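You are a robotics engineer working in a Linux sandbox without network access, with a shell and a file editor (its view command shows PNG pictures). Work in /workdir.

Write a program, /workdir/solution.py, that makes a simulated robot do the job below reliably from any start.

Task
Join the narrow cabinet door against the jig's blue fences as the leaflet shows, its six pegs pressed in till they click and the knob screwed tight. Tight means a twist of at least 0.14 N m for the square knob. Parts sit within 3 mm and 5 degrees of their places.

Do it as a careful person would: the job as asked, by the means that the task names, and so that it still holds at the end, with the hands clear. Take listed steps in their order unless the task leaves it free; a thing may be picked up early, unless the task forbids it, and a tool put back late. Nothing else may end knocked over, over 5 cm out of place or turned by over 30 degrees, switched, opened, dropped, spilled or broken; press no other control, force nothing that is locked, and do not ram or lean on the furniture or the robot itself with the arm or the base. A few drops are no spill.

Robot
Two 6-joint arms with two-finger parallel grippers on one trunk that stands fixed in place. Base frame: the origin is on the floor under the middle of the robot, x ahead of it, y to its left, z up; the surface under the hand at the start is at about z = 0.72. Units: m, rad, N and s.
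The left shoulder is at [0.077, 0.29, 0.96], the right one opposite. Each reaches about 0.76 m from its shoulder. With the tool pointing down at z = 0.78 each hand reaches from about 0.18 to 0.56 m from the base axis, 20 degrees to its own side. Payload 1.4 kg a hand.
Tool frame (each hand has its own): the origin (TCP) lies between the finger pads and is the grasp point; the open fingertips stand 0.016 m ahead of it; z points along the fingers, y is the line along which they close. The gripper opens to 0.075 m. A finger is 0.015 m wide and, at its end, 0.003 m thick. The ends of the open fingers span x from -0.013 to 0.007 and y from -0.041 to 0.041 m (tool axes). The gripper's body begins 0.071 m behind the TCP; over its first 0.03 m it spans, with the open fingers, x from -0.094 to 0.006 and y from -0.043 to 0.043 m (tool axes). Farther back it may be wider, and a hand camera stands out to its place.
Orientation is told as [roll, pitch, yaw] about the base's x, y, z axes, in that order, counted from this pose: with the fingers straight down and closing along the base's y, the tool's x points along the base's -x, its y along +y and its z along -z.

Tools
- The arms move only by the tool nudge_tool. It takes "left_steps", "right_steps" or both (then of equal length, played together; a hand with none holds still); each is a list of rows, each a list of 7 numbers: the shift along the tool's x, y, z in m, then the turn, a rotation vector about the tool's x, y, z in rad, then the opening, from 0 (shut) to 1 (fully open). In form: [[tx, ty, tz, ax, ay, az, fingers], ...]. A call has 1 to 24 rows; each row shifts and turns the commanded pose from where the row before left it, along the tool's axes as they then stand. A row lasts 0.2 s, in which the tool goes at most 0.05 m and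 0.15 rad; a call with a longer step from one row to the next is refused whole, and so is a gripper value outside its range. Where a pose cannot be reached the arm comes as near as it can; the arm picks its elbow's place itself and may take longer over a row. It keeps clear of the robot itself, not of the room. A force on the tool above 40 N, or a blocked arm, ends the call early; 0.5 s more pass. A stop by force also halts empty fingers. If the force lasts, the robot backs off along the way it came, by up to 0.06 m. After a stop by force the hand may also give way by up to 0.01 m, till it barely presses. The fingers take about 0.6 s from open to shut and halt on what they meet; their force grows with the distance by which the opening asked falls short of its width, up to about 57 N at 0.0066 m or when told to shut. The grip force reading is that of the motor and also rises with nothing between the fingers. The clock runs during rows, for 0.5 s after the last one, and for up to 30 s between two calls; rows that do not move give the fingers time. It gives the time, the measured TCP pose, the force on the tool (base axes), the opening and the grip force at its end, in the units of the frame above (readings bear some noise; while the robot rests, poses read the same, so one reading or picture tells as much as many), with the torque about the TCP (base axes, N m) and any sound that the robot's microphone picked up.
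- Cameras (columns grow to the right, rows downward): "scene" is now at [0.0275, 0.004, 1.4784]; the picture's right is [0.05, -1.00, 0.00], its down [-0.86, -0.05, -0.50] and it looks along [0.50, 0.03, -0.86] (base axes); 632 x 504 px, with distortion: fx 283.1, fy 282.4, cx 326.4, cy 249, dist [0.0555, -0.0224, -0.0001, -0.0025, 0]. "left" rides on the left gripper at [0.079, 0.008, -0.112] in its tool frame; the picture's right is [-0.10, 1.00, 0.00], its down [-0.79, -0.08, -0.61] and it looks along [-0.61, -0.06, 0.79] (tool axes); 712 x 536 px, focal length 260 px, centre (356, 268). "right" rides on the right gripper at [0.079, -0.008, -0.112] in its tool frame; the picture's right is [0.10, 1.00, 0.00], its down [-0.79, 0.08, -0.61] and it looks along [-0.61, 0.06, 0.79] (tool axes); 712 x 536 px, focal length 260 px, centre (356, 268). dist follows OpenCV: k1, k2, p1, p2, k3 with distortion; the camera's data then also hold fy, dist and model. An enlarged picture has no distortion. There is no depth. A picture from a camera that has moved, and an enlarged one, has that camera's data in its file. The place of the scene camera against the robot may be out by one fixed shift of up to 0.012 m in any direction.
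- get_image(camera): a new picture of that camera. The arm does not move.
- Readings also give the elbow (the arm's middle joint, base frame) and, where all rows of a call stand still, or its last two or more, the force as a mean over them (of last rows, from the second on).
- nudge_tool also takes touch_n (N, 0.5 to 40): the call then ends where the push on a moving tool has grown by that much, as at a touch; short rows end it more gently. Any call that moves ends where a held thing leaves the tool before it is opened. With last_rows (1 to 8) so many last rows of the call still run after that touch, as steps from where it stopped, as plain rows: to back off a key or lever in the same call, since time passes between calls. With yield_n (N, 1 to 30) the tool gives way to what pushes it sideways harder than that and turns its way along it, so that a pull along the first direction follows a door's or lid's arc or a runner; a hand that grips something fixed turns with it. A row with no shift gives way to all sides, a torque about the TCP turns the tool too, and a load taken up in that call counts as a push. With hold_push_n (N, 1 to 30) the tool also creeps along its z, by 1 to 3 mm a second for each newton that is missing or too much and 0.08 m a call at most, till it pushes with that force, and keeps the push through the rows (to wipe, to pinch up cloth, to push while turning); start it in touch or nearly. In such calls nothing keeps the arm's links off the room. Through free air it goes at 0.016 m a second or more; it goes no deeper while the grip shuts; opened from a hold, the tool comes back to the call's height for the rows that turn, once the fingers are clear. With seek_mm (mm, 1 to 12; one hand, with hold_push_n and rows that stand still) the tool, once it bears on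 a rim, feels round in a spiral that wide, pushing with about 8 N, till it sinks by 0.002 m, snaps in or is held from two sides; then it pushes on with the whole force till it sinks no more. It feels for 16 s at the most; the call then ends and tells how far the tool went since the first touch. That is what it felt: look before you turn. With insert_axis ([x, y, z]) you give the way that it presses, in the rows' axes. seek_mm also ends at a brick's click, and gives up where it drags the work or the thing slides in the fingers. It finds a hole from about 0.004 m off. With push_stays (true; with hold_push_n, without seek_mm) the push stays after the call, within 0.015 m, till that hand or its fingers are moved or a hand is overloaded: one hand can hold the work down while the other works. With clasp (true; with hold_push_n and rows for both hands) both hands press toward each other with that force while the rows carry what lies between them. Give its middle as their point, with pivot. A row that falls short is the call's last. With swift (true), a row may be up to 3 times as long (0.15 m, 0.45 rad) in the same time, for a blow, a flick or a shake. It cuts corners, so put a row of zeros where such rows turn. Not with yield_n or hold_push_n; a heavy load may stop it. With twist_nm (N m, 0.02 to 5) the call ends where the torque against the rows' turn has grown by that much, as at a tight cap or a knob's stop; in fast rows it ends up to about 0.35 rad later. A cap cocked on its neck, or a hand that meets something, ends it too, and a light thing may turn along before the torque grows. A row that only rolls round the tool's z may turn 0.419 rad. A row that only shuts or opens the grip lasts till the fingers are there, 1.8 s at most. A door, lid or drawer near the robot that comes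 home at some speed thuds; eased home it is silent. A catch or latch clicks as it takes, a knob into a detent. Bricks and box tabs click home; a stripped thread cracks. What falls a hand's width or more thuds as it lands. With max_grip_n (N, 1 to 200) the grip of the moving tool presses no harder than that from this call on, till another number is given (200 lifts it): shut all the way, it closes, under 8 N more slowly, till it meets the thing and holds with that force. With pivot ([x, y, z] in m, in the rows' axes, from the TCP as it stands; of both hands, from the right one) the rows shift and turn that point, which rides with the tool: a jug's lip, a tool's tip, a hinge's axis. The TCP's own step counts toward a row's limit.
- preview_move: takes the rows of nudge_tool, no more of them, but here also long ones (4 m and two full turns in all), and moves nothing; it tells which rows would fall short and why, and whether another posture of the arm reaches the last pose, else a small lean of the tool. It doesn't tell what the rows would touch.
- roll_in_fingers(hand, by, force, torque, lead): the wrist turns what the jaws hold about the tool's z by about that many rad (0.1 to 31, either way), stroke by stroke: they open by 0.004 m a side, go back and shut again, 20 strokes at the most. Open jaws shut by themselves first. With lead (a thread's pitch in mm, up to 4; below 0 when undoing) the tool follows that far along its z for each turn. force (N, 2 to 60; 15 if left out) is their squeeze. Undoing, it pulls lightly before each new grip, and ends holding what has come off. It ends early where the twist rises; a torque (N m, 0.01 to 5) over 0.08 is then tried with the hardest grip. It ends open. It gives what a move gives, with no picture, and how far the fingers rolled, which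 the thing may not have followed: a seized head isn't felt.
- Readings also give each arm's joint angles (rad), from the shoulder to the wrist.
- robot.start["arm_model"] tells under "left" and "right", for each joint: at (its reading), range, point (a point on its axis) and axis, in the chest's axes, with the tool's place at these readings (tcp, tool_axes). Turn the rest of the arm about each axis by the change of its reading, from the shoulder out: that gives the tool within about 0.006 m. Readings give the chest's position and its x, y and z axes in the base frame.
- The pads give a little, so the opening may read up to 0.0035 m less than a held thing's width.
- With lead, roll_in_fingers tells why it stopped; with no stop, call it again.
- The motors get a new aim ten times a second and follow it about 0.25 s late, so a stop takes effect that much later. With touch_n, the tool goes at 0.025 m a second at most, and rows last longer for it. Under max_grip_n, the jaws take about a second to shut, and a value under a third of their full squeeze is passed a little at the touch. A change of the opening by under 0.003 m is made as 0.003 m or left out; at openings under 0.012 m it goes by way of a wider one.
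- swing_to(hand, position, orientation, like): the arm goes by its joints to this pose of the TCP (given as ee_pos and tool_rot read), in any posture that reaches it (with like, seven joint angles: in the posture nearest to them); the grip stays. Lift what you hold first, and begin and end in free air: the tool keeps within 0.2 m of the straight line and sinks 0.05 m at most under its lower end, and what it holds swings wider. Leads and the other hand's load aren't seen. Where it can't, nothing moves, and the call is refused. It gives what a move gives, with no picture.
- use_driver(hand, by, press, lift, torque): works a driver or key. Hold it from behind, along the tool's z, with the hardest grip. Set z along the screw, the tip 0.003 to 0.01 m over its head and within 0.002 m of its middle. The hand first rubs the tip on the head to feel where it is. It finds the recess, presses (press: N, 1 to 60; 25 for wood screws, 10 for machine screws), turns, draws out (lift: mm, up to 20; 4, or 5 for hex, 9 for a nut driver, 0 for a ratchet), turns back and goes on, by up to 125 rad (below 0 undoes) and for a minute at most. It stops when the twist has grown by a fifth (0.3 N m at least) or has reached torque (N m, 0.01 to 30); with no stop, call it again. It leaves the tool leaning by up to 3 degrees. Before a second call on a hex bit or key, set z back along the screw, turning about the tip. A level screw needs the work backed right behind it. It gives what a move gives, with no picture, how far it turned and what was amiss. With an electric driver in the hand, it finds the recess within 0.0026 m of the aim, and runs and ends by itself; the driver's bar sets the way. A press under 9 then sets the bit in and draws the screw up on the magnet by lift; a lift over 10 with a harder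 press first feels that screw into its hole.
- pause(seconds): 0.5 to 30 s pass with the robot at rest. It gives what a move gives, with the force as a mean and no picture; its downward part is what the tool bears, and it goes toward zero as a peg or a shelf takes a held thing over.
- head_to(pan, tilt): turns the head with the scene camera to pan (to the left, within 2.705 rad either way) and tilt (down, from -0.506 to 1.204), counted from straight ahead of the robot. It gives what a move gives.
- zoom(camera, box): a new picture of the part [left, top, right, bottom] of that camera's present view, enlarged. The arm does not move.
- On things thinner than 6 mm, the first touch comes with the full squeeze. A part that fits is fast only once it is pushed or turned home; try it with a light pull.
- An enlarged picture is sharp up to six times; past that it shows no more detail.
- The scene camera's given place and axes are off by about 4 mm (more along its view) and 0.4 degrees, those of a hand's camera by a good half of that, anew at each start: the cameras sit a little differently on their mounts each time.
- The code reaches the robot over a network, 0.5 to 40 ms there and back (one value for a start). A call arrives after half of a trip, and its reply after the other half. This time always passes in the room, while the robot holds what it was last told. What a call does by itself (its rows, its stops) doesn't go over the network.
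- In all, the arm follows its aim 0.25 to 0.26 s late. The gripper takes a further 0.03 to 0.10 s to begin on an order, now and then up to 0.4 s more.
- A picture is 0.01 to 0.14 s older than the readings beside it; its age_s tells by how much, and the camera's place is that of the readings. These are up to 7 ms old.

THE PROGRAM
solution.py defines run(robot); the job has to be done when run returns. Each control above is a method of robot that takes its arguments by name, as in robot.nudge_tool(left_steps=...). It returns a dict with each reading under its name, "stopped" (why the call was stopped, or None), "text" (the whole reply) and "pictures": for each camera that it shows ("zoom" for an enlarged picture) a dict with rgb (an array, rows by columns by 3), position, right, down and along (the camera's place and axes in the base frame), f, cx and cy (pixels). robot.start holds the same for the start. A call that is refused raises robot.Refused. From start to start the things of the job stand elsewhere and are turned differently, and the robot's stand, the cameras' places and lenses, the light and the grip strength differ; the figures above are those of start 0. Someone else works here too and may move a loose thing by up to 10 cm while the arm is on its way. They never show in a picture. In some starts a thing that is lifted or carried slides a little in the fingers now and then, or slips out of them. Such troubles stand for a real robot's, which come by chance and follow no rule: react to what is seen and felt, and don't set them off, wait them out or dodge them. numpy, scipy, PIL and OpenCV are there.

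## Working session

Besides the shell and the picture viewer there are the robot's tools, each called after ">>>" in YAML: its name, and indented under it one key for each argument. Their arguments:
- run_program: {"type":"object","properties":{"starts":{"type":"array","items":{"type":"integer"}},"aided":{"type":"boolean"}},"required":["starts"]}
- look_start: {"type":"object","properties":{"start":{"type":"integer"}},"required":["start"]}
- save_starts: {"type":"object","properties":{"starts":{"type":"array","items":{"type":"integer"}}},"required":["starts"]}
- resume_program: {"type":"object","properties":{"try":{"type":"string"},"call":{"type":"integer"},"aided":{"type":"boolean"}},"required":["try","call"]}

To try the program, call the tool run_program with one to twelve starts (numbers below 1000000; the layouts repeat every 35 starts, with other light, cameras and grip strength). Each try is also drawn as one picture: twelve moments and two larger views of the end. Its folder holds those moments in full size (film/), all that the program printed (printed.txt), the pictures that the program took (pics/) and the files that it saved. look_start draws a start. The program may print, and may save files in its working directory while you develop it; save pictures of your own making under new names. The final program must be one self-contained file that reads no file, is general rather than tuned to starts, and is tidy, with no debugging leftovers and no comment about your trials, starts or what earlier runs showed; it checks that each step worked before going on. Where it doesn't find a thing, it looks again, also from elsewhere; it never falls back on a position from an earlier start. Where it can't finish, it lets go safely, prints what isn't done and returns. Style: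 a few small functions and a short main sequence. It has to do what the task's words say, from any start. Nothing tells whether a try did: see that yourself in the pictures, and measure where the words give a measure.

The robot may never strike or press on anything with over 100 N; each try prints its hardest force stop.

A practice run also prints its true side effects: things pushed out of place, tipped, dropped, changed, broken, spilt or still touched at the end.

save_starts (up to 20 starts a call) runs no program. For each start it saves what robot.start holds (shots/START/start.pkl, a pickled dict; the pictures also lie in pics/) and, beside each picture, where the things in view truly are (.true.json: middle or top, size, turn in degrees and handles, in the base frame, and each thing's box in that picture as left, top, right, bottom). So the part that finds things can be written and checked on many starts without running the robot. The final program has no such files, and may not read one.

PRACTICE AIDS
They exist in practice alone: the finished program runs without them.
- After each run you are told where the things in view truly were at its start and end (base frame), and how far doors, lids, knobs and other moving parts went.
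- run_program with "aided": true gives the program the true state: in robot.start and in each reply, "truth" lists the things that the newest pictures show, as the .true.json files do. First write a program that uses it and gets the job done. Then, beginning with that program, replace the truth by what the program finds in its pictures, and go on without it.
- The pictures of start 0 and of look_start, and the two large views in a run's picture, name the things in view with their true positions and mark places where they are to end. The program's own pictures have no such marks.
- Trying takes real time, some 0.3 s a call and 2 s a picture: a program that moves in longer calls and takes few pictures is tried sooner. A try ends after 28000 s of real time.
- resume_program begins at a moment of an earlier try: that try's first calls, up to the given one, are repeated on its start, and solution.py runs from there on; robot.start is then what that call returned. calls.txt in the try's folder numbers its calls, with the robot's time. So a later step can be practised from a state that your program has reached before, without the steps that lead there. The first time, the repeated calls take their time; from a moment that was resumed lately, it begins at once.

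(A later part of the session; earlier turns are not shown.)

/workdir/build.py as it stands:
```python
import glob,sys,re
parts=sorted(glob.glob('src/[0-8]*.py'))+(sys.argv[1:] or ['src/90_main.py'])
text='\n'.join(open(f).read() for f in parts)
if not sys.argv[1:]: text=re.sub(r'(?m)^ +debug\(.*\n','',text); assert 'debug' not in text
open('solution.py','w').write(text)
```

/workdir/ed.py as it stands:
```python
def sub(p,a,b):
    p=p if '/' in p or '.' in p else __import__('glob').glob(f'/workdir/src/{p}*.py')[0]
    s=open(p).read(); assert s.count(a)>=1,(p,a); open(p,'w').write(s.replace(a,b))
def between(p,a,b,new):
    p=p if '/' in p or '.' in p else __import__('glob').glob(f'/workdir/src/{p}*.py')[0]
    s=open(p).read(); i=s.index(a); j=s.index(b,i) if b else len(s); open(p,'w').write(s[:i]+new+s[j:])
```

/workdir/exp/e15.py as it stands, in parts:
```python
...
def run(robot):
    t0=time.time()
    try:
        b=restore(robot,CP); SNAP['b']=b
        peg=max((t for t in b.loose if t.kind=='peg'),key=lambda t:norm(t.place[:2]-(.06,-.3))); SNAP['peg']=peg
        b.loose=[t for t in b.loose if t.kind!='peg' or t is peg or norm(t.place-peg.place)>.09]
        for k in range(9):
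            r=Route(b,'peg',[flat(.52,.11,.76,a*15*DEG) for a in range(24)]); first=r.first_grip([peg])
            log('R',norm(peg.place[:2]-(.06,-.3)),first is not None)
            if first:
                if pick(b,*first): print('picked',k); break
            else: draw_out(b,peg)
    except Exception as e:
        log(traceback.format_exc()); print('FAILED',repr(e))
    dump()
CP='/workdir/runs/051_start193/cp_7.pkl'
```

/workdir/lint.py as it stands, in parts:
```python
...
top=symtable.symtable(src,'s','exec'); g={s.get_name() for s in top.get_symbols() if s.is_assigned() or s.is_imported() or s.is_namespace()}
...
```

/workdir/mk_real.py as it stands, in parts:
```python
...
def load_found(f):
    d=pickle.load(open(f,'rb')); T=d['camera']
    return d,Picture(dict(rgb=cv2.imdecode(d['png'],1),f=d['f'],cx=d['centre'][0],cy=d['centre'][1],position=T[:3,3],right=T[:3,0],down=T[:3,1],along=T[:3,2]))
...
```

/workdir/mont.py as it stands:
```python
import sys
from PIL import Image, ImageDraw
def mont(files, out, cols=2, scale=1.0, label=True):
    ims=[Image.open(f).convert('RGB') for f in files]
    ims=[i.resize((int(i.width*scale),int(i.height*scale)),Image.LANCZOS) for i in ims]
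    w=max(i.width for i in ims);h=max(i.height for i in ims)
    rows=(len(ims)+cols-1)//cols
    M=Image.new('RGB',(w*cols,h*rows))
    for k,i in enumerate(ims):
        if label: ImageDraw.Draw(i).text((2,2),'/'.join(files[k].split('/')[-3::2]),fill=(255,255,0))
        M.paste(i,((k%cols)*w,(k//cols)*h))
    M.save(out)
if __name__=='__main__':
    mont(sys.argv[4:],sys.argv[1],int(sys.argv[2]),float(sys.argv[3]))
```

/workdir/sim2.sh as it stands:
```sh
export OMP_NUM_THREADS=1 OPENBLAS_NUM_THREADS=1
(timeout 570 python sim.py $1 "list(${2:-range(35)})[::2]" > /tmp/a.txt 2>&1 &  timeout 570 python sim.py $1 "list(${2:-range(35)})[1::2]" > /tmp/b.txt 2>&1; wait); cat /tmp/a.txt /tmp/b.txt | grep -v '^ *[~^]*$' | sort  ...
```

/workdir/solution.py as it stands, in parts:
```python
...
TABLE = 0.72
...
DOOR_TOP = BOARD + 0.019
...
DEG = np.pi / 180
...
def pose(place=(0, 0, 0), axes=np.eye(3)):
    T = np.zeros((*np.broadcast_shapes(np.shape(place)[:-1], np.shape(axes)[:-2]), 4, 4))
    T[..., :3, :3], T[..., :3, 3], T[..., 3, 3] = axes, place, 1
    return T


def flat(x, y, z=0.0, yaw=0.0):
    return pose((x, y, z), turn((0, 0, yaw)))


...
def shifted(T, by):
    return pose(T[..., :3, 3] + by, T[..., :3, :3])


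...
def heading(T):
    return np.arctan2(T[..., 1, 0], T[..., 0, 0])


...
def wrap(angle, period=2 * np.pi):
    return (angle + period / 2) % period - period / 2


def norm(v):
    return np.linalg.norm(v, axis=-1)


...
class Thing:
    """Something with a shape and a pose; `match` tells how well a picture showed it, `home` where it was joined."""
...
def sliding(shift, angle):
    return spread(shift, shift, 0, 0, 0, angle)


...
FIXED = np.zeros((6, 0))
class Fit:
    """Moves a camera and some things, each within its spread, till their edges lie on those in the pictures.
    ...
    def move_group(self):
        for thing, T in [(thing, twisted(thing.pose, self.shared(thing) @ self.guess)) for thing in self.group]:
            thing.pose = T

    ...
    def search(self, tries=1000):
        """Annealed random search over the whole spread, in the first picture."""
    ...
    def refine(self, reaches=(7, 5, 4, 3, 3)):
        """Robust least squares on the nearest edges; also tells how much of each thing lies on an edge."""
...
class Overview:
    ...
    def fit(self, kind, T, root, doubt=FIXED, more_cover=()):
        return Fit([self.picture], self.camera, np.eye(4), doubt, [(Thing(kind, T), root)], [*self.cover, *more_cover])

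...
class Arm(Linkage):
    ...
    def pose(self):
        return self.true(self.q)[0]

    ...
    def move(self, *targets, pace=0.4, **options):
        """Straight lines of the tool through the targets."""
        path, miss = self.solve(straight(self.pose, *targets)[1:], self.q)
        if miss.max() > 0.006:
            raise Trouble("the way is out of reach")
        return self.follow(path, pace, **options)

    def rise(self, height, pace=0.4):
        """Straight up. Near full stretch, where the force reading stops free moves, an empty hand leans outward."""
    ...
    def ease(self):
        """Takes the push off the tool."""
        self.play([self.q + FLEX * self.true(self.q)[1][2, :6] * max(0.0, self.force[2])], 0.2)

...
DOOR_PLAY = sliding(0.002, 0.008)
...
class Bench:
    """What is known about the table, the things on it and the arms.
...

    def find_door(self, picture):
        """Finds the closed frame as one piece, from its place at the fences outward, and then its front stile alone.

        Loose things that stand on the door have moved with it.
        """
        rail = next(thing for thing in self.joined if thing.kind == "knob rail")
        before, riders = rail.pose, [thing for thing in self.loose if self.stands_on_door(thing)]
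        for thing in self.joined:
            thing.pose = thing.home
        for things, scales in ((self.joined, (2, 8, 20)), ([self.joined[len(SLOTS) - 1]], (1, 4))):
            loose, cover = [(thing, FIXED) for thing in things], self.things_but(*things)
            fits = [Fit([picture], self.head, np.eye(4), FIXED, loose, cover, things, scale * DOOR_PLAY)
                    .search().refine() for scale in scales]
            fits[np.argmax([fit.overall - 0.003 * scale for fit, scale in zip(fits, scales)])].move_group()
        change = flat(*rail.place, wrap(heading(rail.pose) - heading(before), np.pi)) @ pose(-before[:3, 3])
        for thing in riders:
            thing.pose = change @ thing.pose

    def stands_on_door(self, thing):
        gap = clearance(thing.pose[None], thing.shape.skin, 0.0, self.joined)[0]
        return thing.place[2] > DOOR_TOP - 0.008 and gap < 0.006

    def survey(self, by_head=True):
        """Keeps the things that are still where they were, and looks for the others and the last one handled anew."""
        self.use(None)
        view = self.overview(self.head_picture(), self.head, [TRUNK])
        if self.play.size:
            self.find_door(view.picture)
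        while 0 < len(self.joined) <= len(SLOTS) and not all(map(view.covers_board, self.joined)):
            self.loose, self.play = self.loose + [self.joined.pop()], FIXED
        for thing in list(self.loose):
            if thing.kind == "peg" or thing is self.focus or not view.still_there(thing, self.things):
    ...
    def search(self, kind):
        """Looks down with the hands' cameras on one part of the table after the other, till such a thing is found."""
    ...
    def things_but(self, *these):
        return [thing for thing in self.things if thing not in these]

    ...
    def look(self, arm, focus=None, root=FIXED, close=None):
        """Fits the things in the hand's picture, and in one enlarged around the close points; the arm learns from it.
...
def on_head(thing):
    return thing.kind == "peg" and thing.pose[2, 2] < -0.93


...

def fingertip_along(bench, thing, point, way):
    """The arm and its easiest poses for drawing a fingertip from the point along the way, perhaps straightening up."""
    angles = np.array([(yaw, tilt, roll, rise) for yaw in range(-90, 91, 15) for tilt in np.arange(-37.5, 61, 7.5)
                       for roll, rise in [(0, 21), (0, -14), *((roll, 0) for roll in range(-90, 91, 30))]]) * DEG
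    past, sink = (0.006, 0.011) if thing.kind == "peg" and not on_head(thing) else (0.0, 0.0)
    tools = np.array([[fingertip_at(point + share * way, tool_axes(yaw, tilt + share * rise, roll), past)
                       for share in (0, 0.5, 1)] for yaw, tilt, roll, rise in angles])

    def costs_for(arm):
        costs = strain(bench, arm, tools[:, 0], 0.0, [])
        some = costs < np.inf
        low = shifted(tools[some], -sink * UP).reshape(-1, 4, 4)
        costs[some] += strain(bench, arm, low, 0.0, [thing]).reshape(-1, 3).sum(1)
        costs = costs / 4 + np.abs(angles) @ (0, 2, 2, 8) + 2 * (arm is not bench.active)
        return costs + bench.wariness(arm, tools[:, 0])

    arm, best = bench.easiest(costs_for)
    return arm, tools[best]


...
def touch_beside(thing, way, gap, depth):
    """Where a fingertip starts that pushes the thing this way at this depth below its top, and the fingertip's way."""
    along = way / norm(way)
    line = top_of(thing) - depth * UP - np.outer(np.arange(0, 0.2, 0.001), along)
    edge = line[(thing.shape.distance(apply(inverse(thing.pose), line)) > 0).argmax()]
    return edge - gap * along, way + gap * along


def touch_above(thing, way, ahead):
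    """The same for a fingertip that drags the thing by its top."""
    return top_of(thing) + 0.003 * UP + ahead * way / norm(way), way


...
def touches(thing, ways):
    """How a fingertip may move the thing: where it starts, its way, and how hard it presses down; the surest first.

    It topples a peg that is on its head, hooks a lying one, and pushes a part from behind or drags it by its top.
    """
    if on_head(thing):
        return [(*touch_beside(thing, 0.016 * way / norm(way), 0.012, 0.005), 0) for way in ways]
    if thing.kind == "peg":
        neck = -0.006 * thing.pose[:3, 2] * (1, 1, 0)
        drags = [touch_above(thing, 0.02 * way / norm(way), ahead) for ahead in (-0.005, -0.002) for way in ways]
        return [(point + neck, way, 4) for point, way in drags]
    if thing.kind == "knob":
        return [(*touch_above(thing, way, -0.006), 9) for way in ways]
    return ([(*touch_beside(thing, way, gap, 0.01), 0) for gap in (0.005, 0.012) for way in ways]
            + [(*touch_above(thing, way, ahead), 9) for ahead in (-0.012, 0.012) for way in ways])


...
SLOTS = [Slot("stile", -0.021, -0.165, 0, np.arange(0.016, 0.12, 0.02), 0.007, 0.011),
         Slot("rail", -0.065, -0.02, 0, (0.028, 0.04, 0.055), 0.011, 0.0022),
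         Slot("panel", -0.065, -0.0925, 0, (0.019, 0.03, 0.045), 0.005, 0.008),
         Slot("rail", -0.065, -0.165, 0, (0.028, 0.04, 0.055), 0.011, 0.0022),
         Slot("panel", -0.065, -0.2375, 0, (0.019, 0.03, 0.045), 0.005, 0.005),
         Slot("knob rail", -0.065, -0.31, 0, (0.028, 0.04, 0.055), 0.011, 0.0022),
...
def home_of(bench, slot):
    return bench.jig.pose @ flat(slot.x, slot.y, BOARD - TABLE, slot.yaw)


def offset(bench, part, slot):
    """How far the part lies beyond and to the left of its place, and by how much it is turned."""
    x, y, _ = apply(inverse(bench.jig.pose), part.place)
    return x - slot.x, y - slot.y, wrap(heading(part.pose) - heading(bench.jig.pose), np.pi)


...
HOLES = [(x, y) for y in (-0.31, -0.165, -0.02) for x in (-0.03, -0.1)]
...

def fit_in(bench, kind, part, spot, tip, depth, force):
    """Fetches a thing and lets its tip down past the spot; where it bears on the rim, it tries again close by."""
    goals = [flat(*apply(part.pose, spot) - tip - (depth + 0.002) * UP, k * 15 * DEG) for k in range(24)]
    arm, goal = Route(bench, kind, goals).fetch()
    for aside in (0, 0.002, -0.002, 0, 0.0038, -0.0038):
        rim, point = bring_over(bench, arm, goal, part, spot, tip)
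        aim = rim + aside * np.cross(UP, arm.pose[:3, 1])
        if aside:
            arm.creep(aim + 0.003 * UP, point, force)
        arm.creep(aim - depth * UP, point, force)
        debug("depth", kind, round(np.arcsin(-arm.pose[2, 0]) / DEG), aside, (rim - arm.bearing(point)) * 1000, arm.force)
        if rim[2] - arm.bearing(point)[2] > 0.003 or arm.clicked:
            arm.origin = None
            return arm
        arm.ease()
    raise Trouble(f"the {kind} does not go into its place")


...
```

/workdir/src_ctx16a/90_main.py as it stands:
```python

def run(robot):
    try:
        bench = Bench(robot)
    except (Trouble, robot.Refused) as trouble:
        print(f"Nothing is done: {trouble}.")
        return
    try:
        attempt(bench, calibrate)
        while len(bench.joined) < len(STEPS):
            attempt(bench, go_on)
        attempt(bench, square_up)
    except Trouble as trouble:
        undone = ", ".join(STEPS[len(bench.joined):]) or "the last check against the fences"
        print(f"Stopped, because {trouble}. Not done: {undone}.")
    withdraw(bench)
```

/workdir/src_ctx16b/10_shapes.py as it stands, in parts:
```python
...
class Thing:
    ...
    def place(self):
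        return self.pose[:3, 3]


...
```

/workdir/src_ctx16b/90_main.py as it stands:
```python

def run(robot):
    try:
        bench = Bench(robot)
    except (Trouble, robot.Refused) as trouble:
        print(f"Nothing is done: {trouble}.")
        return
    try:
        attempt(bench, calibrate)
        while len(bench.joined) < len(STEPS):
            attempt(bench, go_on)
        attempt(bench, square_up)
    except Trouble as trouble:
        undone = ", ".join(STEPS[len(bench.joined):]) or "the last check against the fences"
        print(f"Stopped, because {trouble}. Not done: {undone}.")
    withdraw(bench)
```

```bash
cd /workdir && cat > /tmp/e.py <<'EOF'
exec(open('ed.py').read())
between('50','    def find_door(self, picture):','    def stands_on_door','''    def find_door(self, picture):
        """Finds the closed frame as one piece, from its place at the fences outward, and then its front stile alone.

        Loose things that stand on the door have moved with it.
        """
        rail = next(thing for thing in self.joined if thing.kind == "knob rail")
        before, riders, options = rail.pose, [thing for thing in self.loose if self.stands_on_door(thing)], []
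        for aside in np.arange(0, 0.19, 0.03):
            for thing in self.joined:
                thing.pose = shifted(thing.home, -aside * self.jig.pose[:3, 1])
            options.append((self.fit_as_one(picture, self.joined, (2, 8, 20)), [thing.pose for thing in self.joined]))
            debug("door", aside, options[-1][0]) if aside or options[-1][0] < 0.72 else None
            if options[-1][0] > 0.72:
                break
        for thing, T in zip(self.joined, max(options, key=lambda option: option[0])[1]):
            thing.pose = T
        self.fit_as_one(picture, [self.joined[len(SLOTS) - 1]], (1, 4))
        change = flat(*rail.place, wrap(heading(rail.pose) - heading(before), np.pi)) @ pose(-before[:3, 3])
        for thing in riders:
            thing.pose = change @ thing.pose

    def fit_as_one(self, picture, things, scales):
        """Slides these parts of the door together to where the head's picture shows them; tells how well they match."""
        loose, cover = [(thing, FIXED) for thing in things], self.things_but(*things)
        fits = [Fit([picture], self.head, np.eye(4), FIXED, loose, cover, things, scale * DOOR_PLAY).search().refine()
                for scale in scales]
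        best = fits[np.argmax([fit.overall - 0.003 * scale for fit, scale in zip(fits, scales)])]
        best.move_group()
        return best.overall

''')
sub('80','''def fit_in(bench,''','''def has_caught(bench, arm, part):
    """Lifts the held thing; if the part comes along, the thing has caught in it, and both are set down again."""
    arm.ease()
    low = arm.pose
    arm.rise(0.02)
    if bench.look(arm, part, sliding(0.001, 0.003)) > 0.6:
        return False
    debug("caught")
    arm.move(low, pace=0.12, touch_n=6)
    return True


def fit_in(bench,''')
sub('80','''> 0.003 or arm.clicked:
            arm.origin = None
            return arm
        arm.ease()
''','''> 0.003 or arm.clicked or has_caught(bench, arm, part):
            arm.origin = None
            return arm
''')
sub('60','def fingertip_along(bench, thing, point, way):','def fingertip_along(bench, thing, point, way, hooks):')
sub('60','''    past, sink = (0.006, 0.011) if thing.kind == "peg" and not on_head(thing) else (0.0, 0.0)
''','''    past, sink = (0.006, 0.011) if hooks else (0.0, 0.0)
''')
sub('60','fingertip_along(bench, thing, point, way)\n','fingertip_along(bench, thing, point, way, thing.kind == "peg" and push > 0)\n')
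between('60','''    It topples a peg''','''    if thing.kind == "knob":''','''    It pushes things from behind, which topples a peg that is on its head; else it hooks a peg or drags a part's top.
    """
    if on_head(thing):
        return [(*touch_beside(thing, 0.016 * way / norm(way), 0.012, 0.005), 0) for way in ways]
    if thing.kind == "peg":
        ways, neck = [0.02 * way / norm(way) for way in ways], -0.005 * thing.pose[:3, 2] * (1, 1, 0)
        hooks = [touch_above(thing, way, ahead) for ahead in (-0.005, -0.002) for way in ways]
        return ([(*touch_beside(thing, way, gap, 0.009), 0) for gap in (0.007, 0.012) for way in ways]
                + [(point + neck, way, 4) for point, way in hooks])
''')
EOF
python /tmp/e.py && python build.py && python lint.py; awk 'length($0)>120' solution.py
cat > t_door2.py <<'EOF'
from mk_real import *
import dev,time
def debug(*a): print('   ',a)
dev.debug=debug
for f in sys.argv[1:]:
    d,pic=load_found(f)
    b=Bench.__new__(Bench); b.arms=[]; b.jig,b.leaflet=Thing('jig',d['jig']),Thing('leaflet',d['leaflet']); b.head=d['camera']
    b.joined=[Thing(*t) for t in d['joined']]; b.loose=[Thing(*t) for t in d['loose']]
    for t,h in zip(b.joined,[home_of(b,s) for s in SLOTS]+[b.jig.pose@flat(*h,DOOR_TOP-TABLE+.005) for h in HOLES]): t.home=h
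    t0=time.time(); b.find_door(pic); print(f,[(np.array(offset(b,b.joined[k],SLOTS[k]))*(1000,1000,1/DEG)).round(1) for k in (0,6)],round(time.time()-t0,1))
EOF
cat dev.py | head; python t_door2.py runs/055_start221/found200.pkl runs/055_start221/found210.pkl runs/055_start220/found154.pkl
```

```text
long draw_out 26
long set_peg 26
unused def run
long __init__ 25
long search 26
long refine 28
long look 30
import glob,pickle,sys,time,os
import numpy as np
np.set_printoptions(precision=2,suppress=True,linewidth=200)
for f in sorted(glob.glob('/workdir/src/[0-8]*.py')): exec(compile(open(f).read(),f,'exec'))
from dump import show
def overlay(fit,k=0):
    pic=fit.pictures[k]; im=pic.rgb.copy(); u=fit.project(pic,fit.visible())[0]
    for w in u: cv2.circle(im,(int(w[0]*16),int(w[1]*16)),12,(255,0,0),-1,cv2.LINE_AA,4)
    return im
KIND={'door stile':('stile',90),'door rail':('rail',90),'knob rail':('knob rail',90),'raised panel':('panel',90),'square knob':('knob',0),'peg holder':('holder',90)}
    ('door', np.float64(0.0), np.float64(0.6979100696643445))
    ('door', np.float64(0.03), np.float64(0.6979100696643445))
    ('door', np.float64(0.06), np.float64(0.7004433185560481))
    ('door', np.float64(0.09), np.float64(0.6991766941101963))
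    ('door', np.float64(0.12), np.float64(0.6985433818872704))
    ('door', np.float64(0.15), np.float64(0.6979100696643445))
    ('door', np.float64(0.18), np.float64(0.6972767574414186))
runs/055_start221/found200.pkl [array([  -1.7, -127.2,    0.6]), array([  -1.8, -128.6,    0.6])] 6.1
    ('door', np.float64(0.0), np.float64(0.6943037974683545))
    ('door', np.float64(0.03), np.float64(0.700632911392405))
    ('door', np.float64(0.06), np.float64(0.6987341772151898))
    ('door', np.float64(0.09), np.float64(0.700632911392405))
    ('door', np.float64(0.12), np.float64(0.6981012658227848))
    ('door', np.float64(0.15), np.float64(0.6905063291139241))
    ('door', np.float64(0.18), np.float64(0.700632911392405))
runs/055_start221/found210.pkl [array([  -1.7, -127.3,    0.6]), array([  -1.9, -128.7,    0.6])] 6.2
runs/055_start220/found154.pkl [array([-0.9, -0.2,  0.1]), array([-0.9, -0.5,  0. ])] 1.5
```

```bash
cd /workdir && (time bash sim2.sh p "[10,18,34,13]") 2>&1 | tail -8; grep -n CHECKPOINT runs/055_start220/log.txt runs/055_start228/log.txt
```

```text
10 ok 31s | R20 >20 | R-28 >62 R20 | L54 >-36 L20 | R30 L50 >-40 L20 | R50 L50 >-40 L20 | PUSH52 R54 L50 >-40 L20
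13 ok 30s | R40 >40 | R45 >45 R20 | L50 >-40 L40 | R20 L-28 >62 L30 | R30 L-28 >62 L30 | PUSH30 R30 L50 >-40 L20
18 ok 30s | R-28 >62 R40 | R50 >-40 R20 | R-28 >62 L30 | R30 L-28 >62 L20 | R45 L-28 >62 L20 | PUSH52 PUSH52 R45 L50 >-40 L20
34 ok 39s | R50 >-40 R30 | R-28 >62 R20 | R20 L-33 >57 L30 | R10 L50 >-40 L20 | R40 L-28 >62 L20 | PUSH52 PUSH52 R45 L50 >-40 L20

real	1m11.163s
user	2m8.902s
sys	0m0.741s
runs/055_start220/log.txt:358:[462] CHECKPOINT 7
runs/055_start228/log.txt:388:[511] CHECKPOINT 7
runs/055_start228/log.txt:1415:[1647] CHECKPOINT 13
```

```bash
cd /workdir && cp exp/e15.py exp/e16.py && python - <<'EOF'
s=open('exp/e16.py').read()
s=s.replace("peg=max((t for t in b.loose if t.kind=='peg'),key=lambda t:norm(t.place[:2]-(.06,-.3)))","peg=min((t for t in b.loose if t.kind=='peg'),key=lambda t:norm(t.place[:2]-SPOT))")
s=s.replace("or norm(t.place-peg.place)>.09]","or norm(t.place-peg.place)>.2]")
s=s.replace("CP='/workdir/runs/051_start193/cp_7.pkl'","CP='/workdir/runs/055_start220/cp_7.pkl'; SPOT=(.722,-.198)")
open('exp/e16.py','w').write(s)
EOF
python build.py exp/util.py exp/e16.py
```

```text
(no output)
```

>>> resume_program:
  try: "055_start220"
  call: 462
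  aided: true

```text
start 220: the program ran to its end; ended at 713 s after 58 calls; force stops 0; side effects: none; picture: runs/056_start220/film.png
truly, at the start (base frame, m): door stile middle [0.361, 0.06, 0.729], turned -90.0 degrees; door stile middle [0.28, 0.18, 0.729], turned 89.0 degrees; door rail middle [0.38, 0.316, 0.729], turned 39.0 degrees; door rail middle [0.61, 0.347, 0.729], turned 38.0 degrees; knob rail middle [0.533, 0.44, 0.735], turned -91.0 degrees; raised panel middle [0.297, -0.24, 0.729], turned 65.0 degrees; raised panel middle [0.396, -0.233, 0.729], turned -95.0 degrees; walnut peg middle [0.457, -0.165, 0.727], turned -154.0 degrees; walnut peg middle [0.502, -0.218, 0.737], turned -92.0 degrees; walnut peg middle [0.384, -0.344, 0.727], turned 155.0 degrees; walnut peg middle [0.731, -0.2, 0.727], turned -3.0 degrees; walnut peg middle [0.628, -0.252, 0.727], turned -19.0 degrees; walnut peg middle [0.742, -0.297, 0.727], turned -82.0 degrees; square knob middle [0.517, 0.377, 0.732], turned 9.0 degrees; peg holder middle [0.527, -0.219, 0.729], turned -92.0 degrees; leaflet middle [0.719, 0.044, 0.853], turned -93.0 degrees
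truly, at the end (base frame, m): door stile middle [0.554, 0.06, 0.741], turned -90.0 degrees; door stile middle [0.466, 0.06, 0.741], turned 90.0 degrees; door rail middle [0.51, 0.205, 0.741], turned 90.0 degrees; door rail middle [0.51, 0.06, 0.741], turned -90.0 degrees; knob rail middle [0.51, -0.085, 0.747], turned 90.0 degrees; raised panel middle [0.511, 0.133, 0.741], turned 90.0 degrees; raised panel middle [0.511, -0.013, 0.741], turned -90.0 degrees; walnut peg middle [0.457, -0.165, 0.727], turned -154.0 degrees; walnut peg middle [0.502, -0.218, 0.737], turned -92.0 degrees; walnut peg middle [0.384, -0.344, 0.727], turned 155.0 degrees; walnut peg middle [0.725, -0.231, 0.727], turned 128.0 degrees; walnut peg middle [0.628, -0.252, 0.727], turned -19.0 degrees; walnut peg middle [0.742, -0.297, 0.727], turned -82.0 degrees; square knob middle [0.517, 0.377, 0.732], turned 9.0 degrees; peg holder middle [0.527, -0.219, 0.729], turned -92.0 degrees; leaflet middle [0.719, 0.044, 0.853], turned -93.0 degrees
truly, parts that move: right hall chest top drawer slides from 0 (shut) to 250 (open) mm: 0 at the start, 0 to 0 on the way, 0 at the end
FAILED Trouble('the way is out of reach')
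```

```bash
cd /workdir; grep -v 'press ' runs/056_start220/log.txt | cut -c1-200 | head -60
```

```text
[462] R 0.670 False
[465] o1 look right 0.76 arm [ 0.4  1.2  0.5  0.  -0.   0. ]
[465] o2 peg 0.82 [-0.1 -0.5  0.   0.   0.   0.4]
[471] o3 look right 0.81 arm [-1.1 -0.9  1.  -0.  -0.   0. ] peg 0.81 [ 0.5  0.7 -2.3]
[472] SNAP above 4 peg [ 722.4 -197.3  727. ] axis 176 true [([731.0, -200.0, 727.0], -3.0)] tip [ 727.3 -185.4  734. ] [-3.3  0.2  1.4]
[485] drawn right peg 0 [-13.5  -23.38   0.  ] 52 [-3.11 -2.72 -3.65] [3.5 0.1 0.7]
[487] o5 look right 0.61 arm [ 0.1 -0.4  0.7 -0.  -0.1  0. ]
[487] o6 peg 0.77 [ -0.3   0.2   0.   -0.   -0.  -11.1]
[487] plan peg right 50.475 33.683
[487] R 0.662 True
[489] o7 look right 0.78 arm [ 0.4 -0.4  0.6 -0.3 -0.2 -0.1]
[489] o8 peg 0.87 [-0.6 -1.   0.   0.   0.   3.6]
[503] o9 look right 0.83 arm [-0.3 -0.7 -0.5 -0.  -0.  -0.1] peg 0.76 [0.2 0.4 1.3]
[504] SNAP above 10 peg [ 715.6 -210.1  727. ] axis 170 true [([723.0, -213.0, 727.0], -101.0)] tip [ 718.  -211.6  729.2] [-1.6  0.  -0.3]
[516] grasp right peg [ 0.72 -0.21  0.73] tilt 54 miss [-0.5  0.1  0.3  0.1  0.1 -1.5] [ 3.   0.9 -0.5]
[517] nipped 0.000
[520] o11 look right 0.70 arm [-0.2 -0.1 -0.6  0.  -0.   0. ]
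[520] o12 peg 0.89 [  3.3 -21.7   0.    0.    0.   49.7]
[520] Traceback (most recent call last):
  File "solution.py", line 2538, in run
    if pick(b,*first): print('picked',k); break
       ~~~~^^^^^^^^^^
  File "solution.py", line 1842, in pick
    close_on(bench, arm, thing, grip)
    ~~~~~~~~^^^^^^^^^^^^^^^^^^^^^^^^^
  File "solution.py", line 1893, in close_on
    reach_round(bench, arm, thing, grip, further)
    ~~~~~~~~~~~^^^^^^^^^^^^^^^^^^^^^^^^^^^^^^^^^^
  File "solution.py", line 1876, in reach_round
    arm.move(shifted(target, 0.025 * (UP - target[2, 1] * target[:3, 1])))
    ~~~~~~~~^^^^^^^^^^^^^^^^^^^^^^^^^^^^^^^^^^^^^^^^^^^^^^^^^^^^^^^^^^^^^^
  File "solution.py", line 1015, in move
    raise Trouble("the way is out of reach")
<run_path>.Trouble: the way is out of reach
```

```bash
cd /workdir && for s in 219 236; do grep -v '  press' runs/055_start$s/log.txt | grep -B3 -A6 'depth peg -4[23] 0 .*2\.\(87\|24\)' | cut -c1-150; done; A=$(grep -v '  press' runs/055_start219/log.txt | grep -A1 'depth peg -42 0 .*2\.87' | grep -o ' o[0-9]* ' | tr -d ' o'); B=$(grep -v '  press' runs/055_start236/log.txt | grep -A1 'depth peg -43 0 .*2\.24' | grep -o ' o[0-9]* '| tr -d ' o'); python mont.py /tmp/m.png 2 1 runs/055_start219/o$(printf %03d $A)_* runs/055_start236/o$(printf %03d $B)_*
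```

```text
[1128] o154 look left 0.90 arm [ 1.   1.  -0.7  0.3  0.  -0.1] stile 0.96 [-0.   0.5 -0.1]
[1129] o155 hold peg 0.78 w12.6 [ 0.2  0.1  0.1 -0.  -0.9  0. ]
[1135] o156 look left 0.89 arm [ 0.3 -0.1  0.4  0.   0.  -0. ] stile 0.97 [0.1 0.2 0.1]
[1150] depth peg -42 0 [0.12 1.1  2.87] [1.6 0.  7.8]
[1153] o157 look left 0.56 arm [ 0.2 -0.9 -1.4  0.2  0.2 -0.1] stile 0.56 [ 0.1 -4.3 -0.5]
[1154] o158 hold peg 0.88 w12.3 [-0.2 -0.1 -0.2 -0.   2.4 -0. ]
[1162] o159 look left 0.70 arm [-0.3  1.9 -0.6  0.   0.1  0.1] stile 0.54 [-0.5  2.2  0.1]
[1178] depth peg -38 0.002 [0.7  2.51 5.36] [-3.1  0.4  2. ]
[1190] clicked False [ 1.  -0.2 10.8]
[1196] o160 look left 0.74 arm [ 0.3  1.1  0.3 -0.2 -0.1  0.1] peg 0.31 [-0.  0.  0.]
[1261] o169 look left 0.90 arm [-0.3  0.2 -0.8  0.1  0.   0. ] stile 0.95 [-0.2  0.9 -0.1]
[1262] o170 hold peg 0.92 w12.6 [ 2.4  0.2 -3.3 -1.3 -0.6 -1.1]
[1269] o171 look left 0.89 arm [-0.2 -0.4 -0.1  0.   0.   0.1] stile 0.94 [0.  0.1 0.1]
[1281] depth peg -43 0 [0.05 0.62 2.24] [-2.4 -0.8  8. ]
[1284] o172 look left 0.58 arm [-0.  -0.5 -0.8  0.2  0.2  0. ] stile 0.46 [ 2.2 -2.  -0.8]
[1285] o173 hold peg 0.87 w12.6 [-0.1 -0.2 -0.1 -0.1 -2.  -0.1]
[1324] o174 look left 0.82 arm [-3.1  0.4 -2.1  0.3 -0.1 -0.1] stile 0.74 [-2.8  0.7  0.9]
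[1342] depth peg -43 0.002 [-0.    4.07  4.05] [-8.7  2.6  7.4]
[1346] clicked False [-6.6  3.6 10.1]
[1352] o175 look left 0.80 arm [ 0.6  1.   0.6 -0.1 -0.   0.2] peg 0.31 [-0.3 -0.6  0. ]
```

View /tmp/m.png

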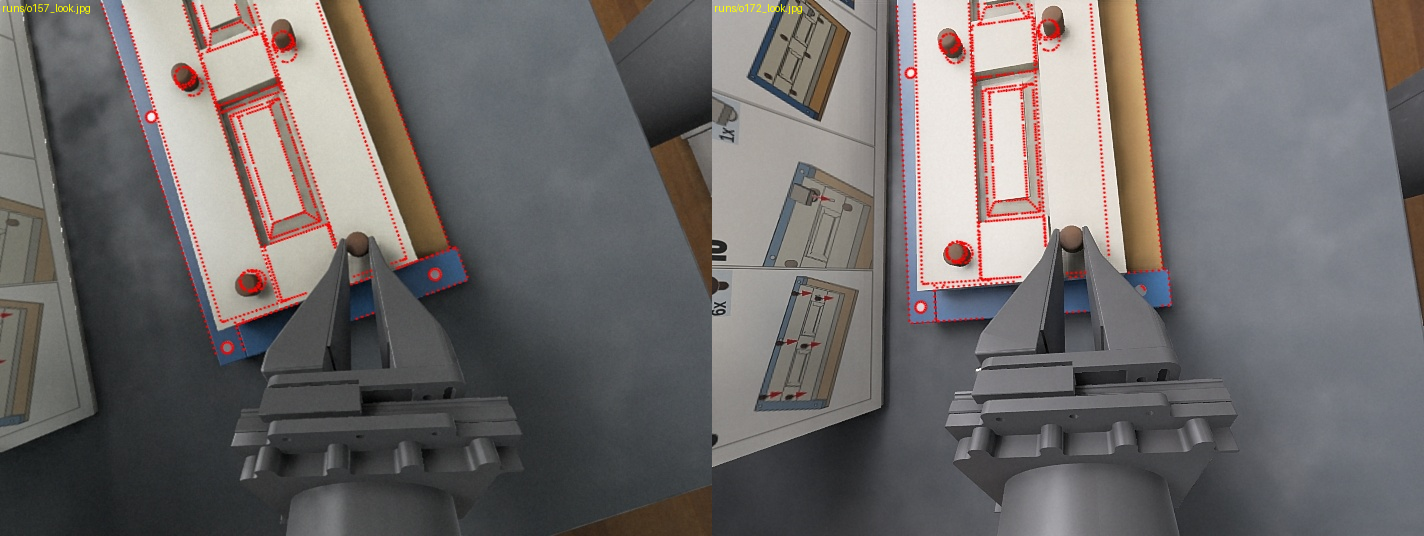

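```bash
cd /workdir && cat > /tmp/e.py <<'EOF'
exec(open('ed.py').read())
sub('80','''    low = arm.pose
    arm.rise(0.02)
    if bench.look(arm, part, sliding(0.001, 0.003)) > 0.6:
''','''    match = bench.look(arm, part, sliding(0.001, 0.003))
    low = arm.pose
    arm.rise(0.02)
    if bench.look(arm, part, sliding(0.001, 0.003)) >= 0.72 * match:
''')
EOF
python /tmp/e.py && python build.py && python lint.py; awk 'length($0)>120' solution.py; grep -n "debug\|open(\|pickle\|truth" solution.py; python -c "
import importlib.util as u; s=u.spec_from_file_location('s','solution.py'); m=u.module_from_spec(s); s.loader.exec_module(m); print('imports ok')"; grep -n "def has_caught" -A32 solution.py; bash sim2.sh p "[0,5]"; cp -r src src_ctx16c; cp solution.py final_057.py
```

```text
long draw_out 26
long set_peg 26
unused def run
long __init__ 25
long search 26
long refine 28
long look 30
imports ok
2152:def has_caught(bench, arm, part):
2153-    """Lifts the held thing; if the part comes along, the thing has caught in it, and both are set down again."""
2154-    arm.ease()
2155-    match = bench.look(arm, part, sliding(0.001, 0.003))
2156-    low = arm.pose
2157-    arm.rise(0.02)
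2158-    if bench.look(arm, part, sliding(0.001, 0.003)) >= 0.72 * match:
2159-        return False
2160-    arm.move(low, pace=0.12, touch_n=6)
2161-    return True
2162-
2163-
2164-def fit_in(bench, kind, part, spot, tip, depth, force):
2165-    """Fetches a thing and lets its tip down past the spot; where it bears on the rim, it tries again close by."""
2166-    goals = [flat(*apply(part.pose, spot) - tip - (depth + 0.002) * UP, k * 15 * DEG) for k in range(24)]
2167-    arm, goal = Route(bench, kind, goals).fetch()
2168-    for aside in (0, 0.002, -0.002, 0, 0.0038, -0.0038):
2169-        rim, point = bring_over(bench, arm, goal, part, spot, tip)
2170-        aim = rim + aside * np.cross(UP, arm.pose[:3, 1])
2171-        if aside:
2172-            arm.creep(aim + 0.003 * UP, point, force)
2173-        arm.creep(aim - depth * UP, point, force)
2174-        if rim[2] - arm.bearing(point)[2] > 0.003 or arm.clicked or has_caught(bench, arm, part):
2175-            arm.origin = None
2176-            return arm
2177-    raise Trouble(f"the {kind} does not go into its place")
2178-
2179-
2180-def hover_over(bench, peg, stile, mouth):
2181-    """Brings a hand over the peg in this hole, to where it sees its height. Gives the arm and the grip."""
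2182-    seated = pose(apply(stile.pose, mouth) + 0.005 * UP)
2183-    grips = [grip for grip in grips_of(Thing("peg", seated)) if -0.1 < -grip.hold[2, 0] < 0.72]
2184-    costs = [grip.cost for grip in grips]
0 ok 21s | R40 >40 | R30 >30 | R50 >50 L30 | R20 L-28 >62 L20 | R40 L-28 >62 L30 | R40 L50 >-40 L20
5 ok 26s | R20 >20 | R20 >20 | R50 >-40 L20 | R20 L50 >-40 L20 | R10 L50 >-40 L20 | R30 L50 >-40 L20
```

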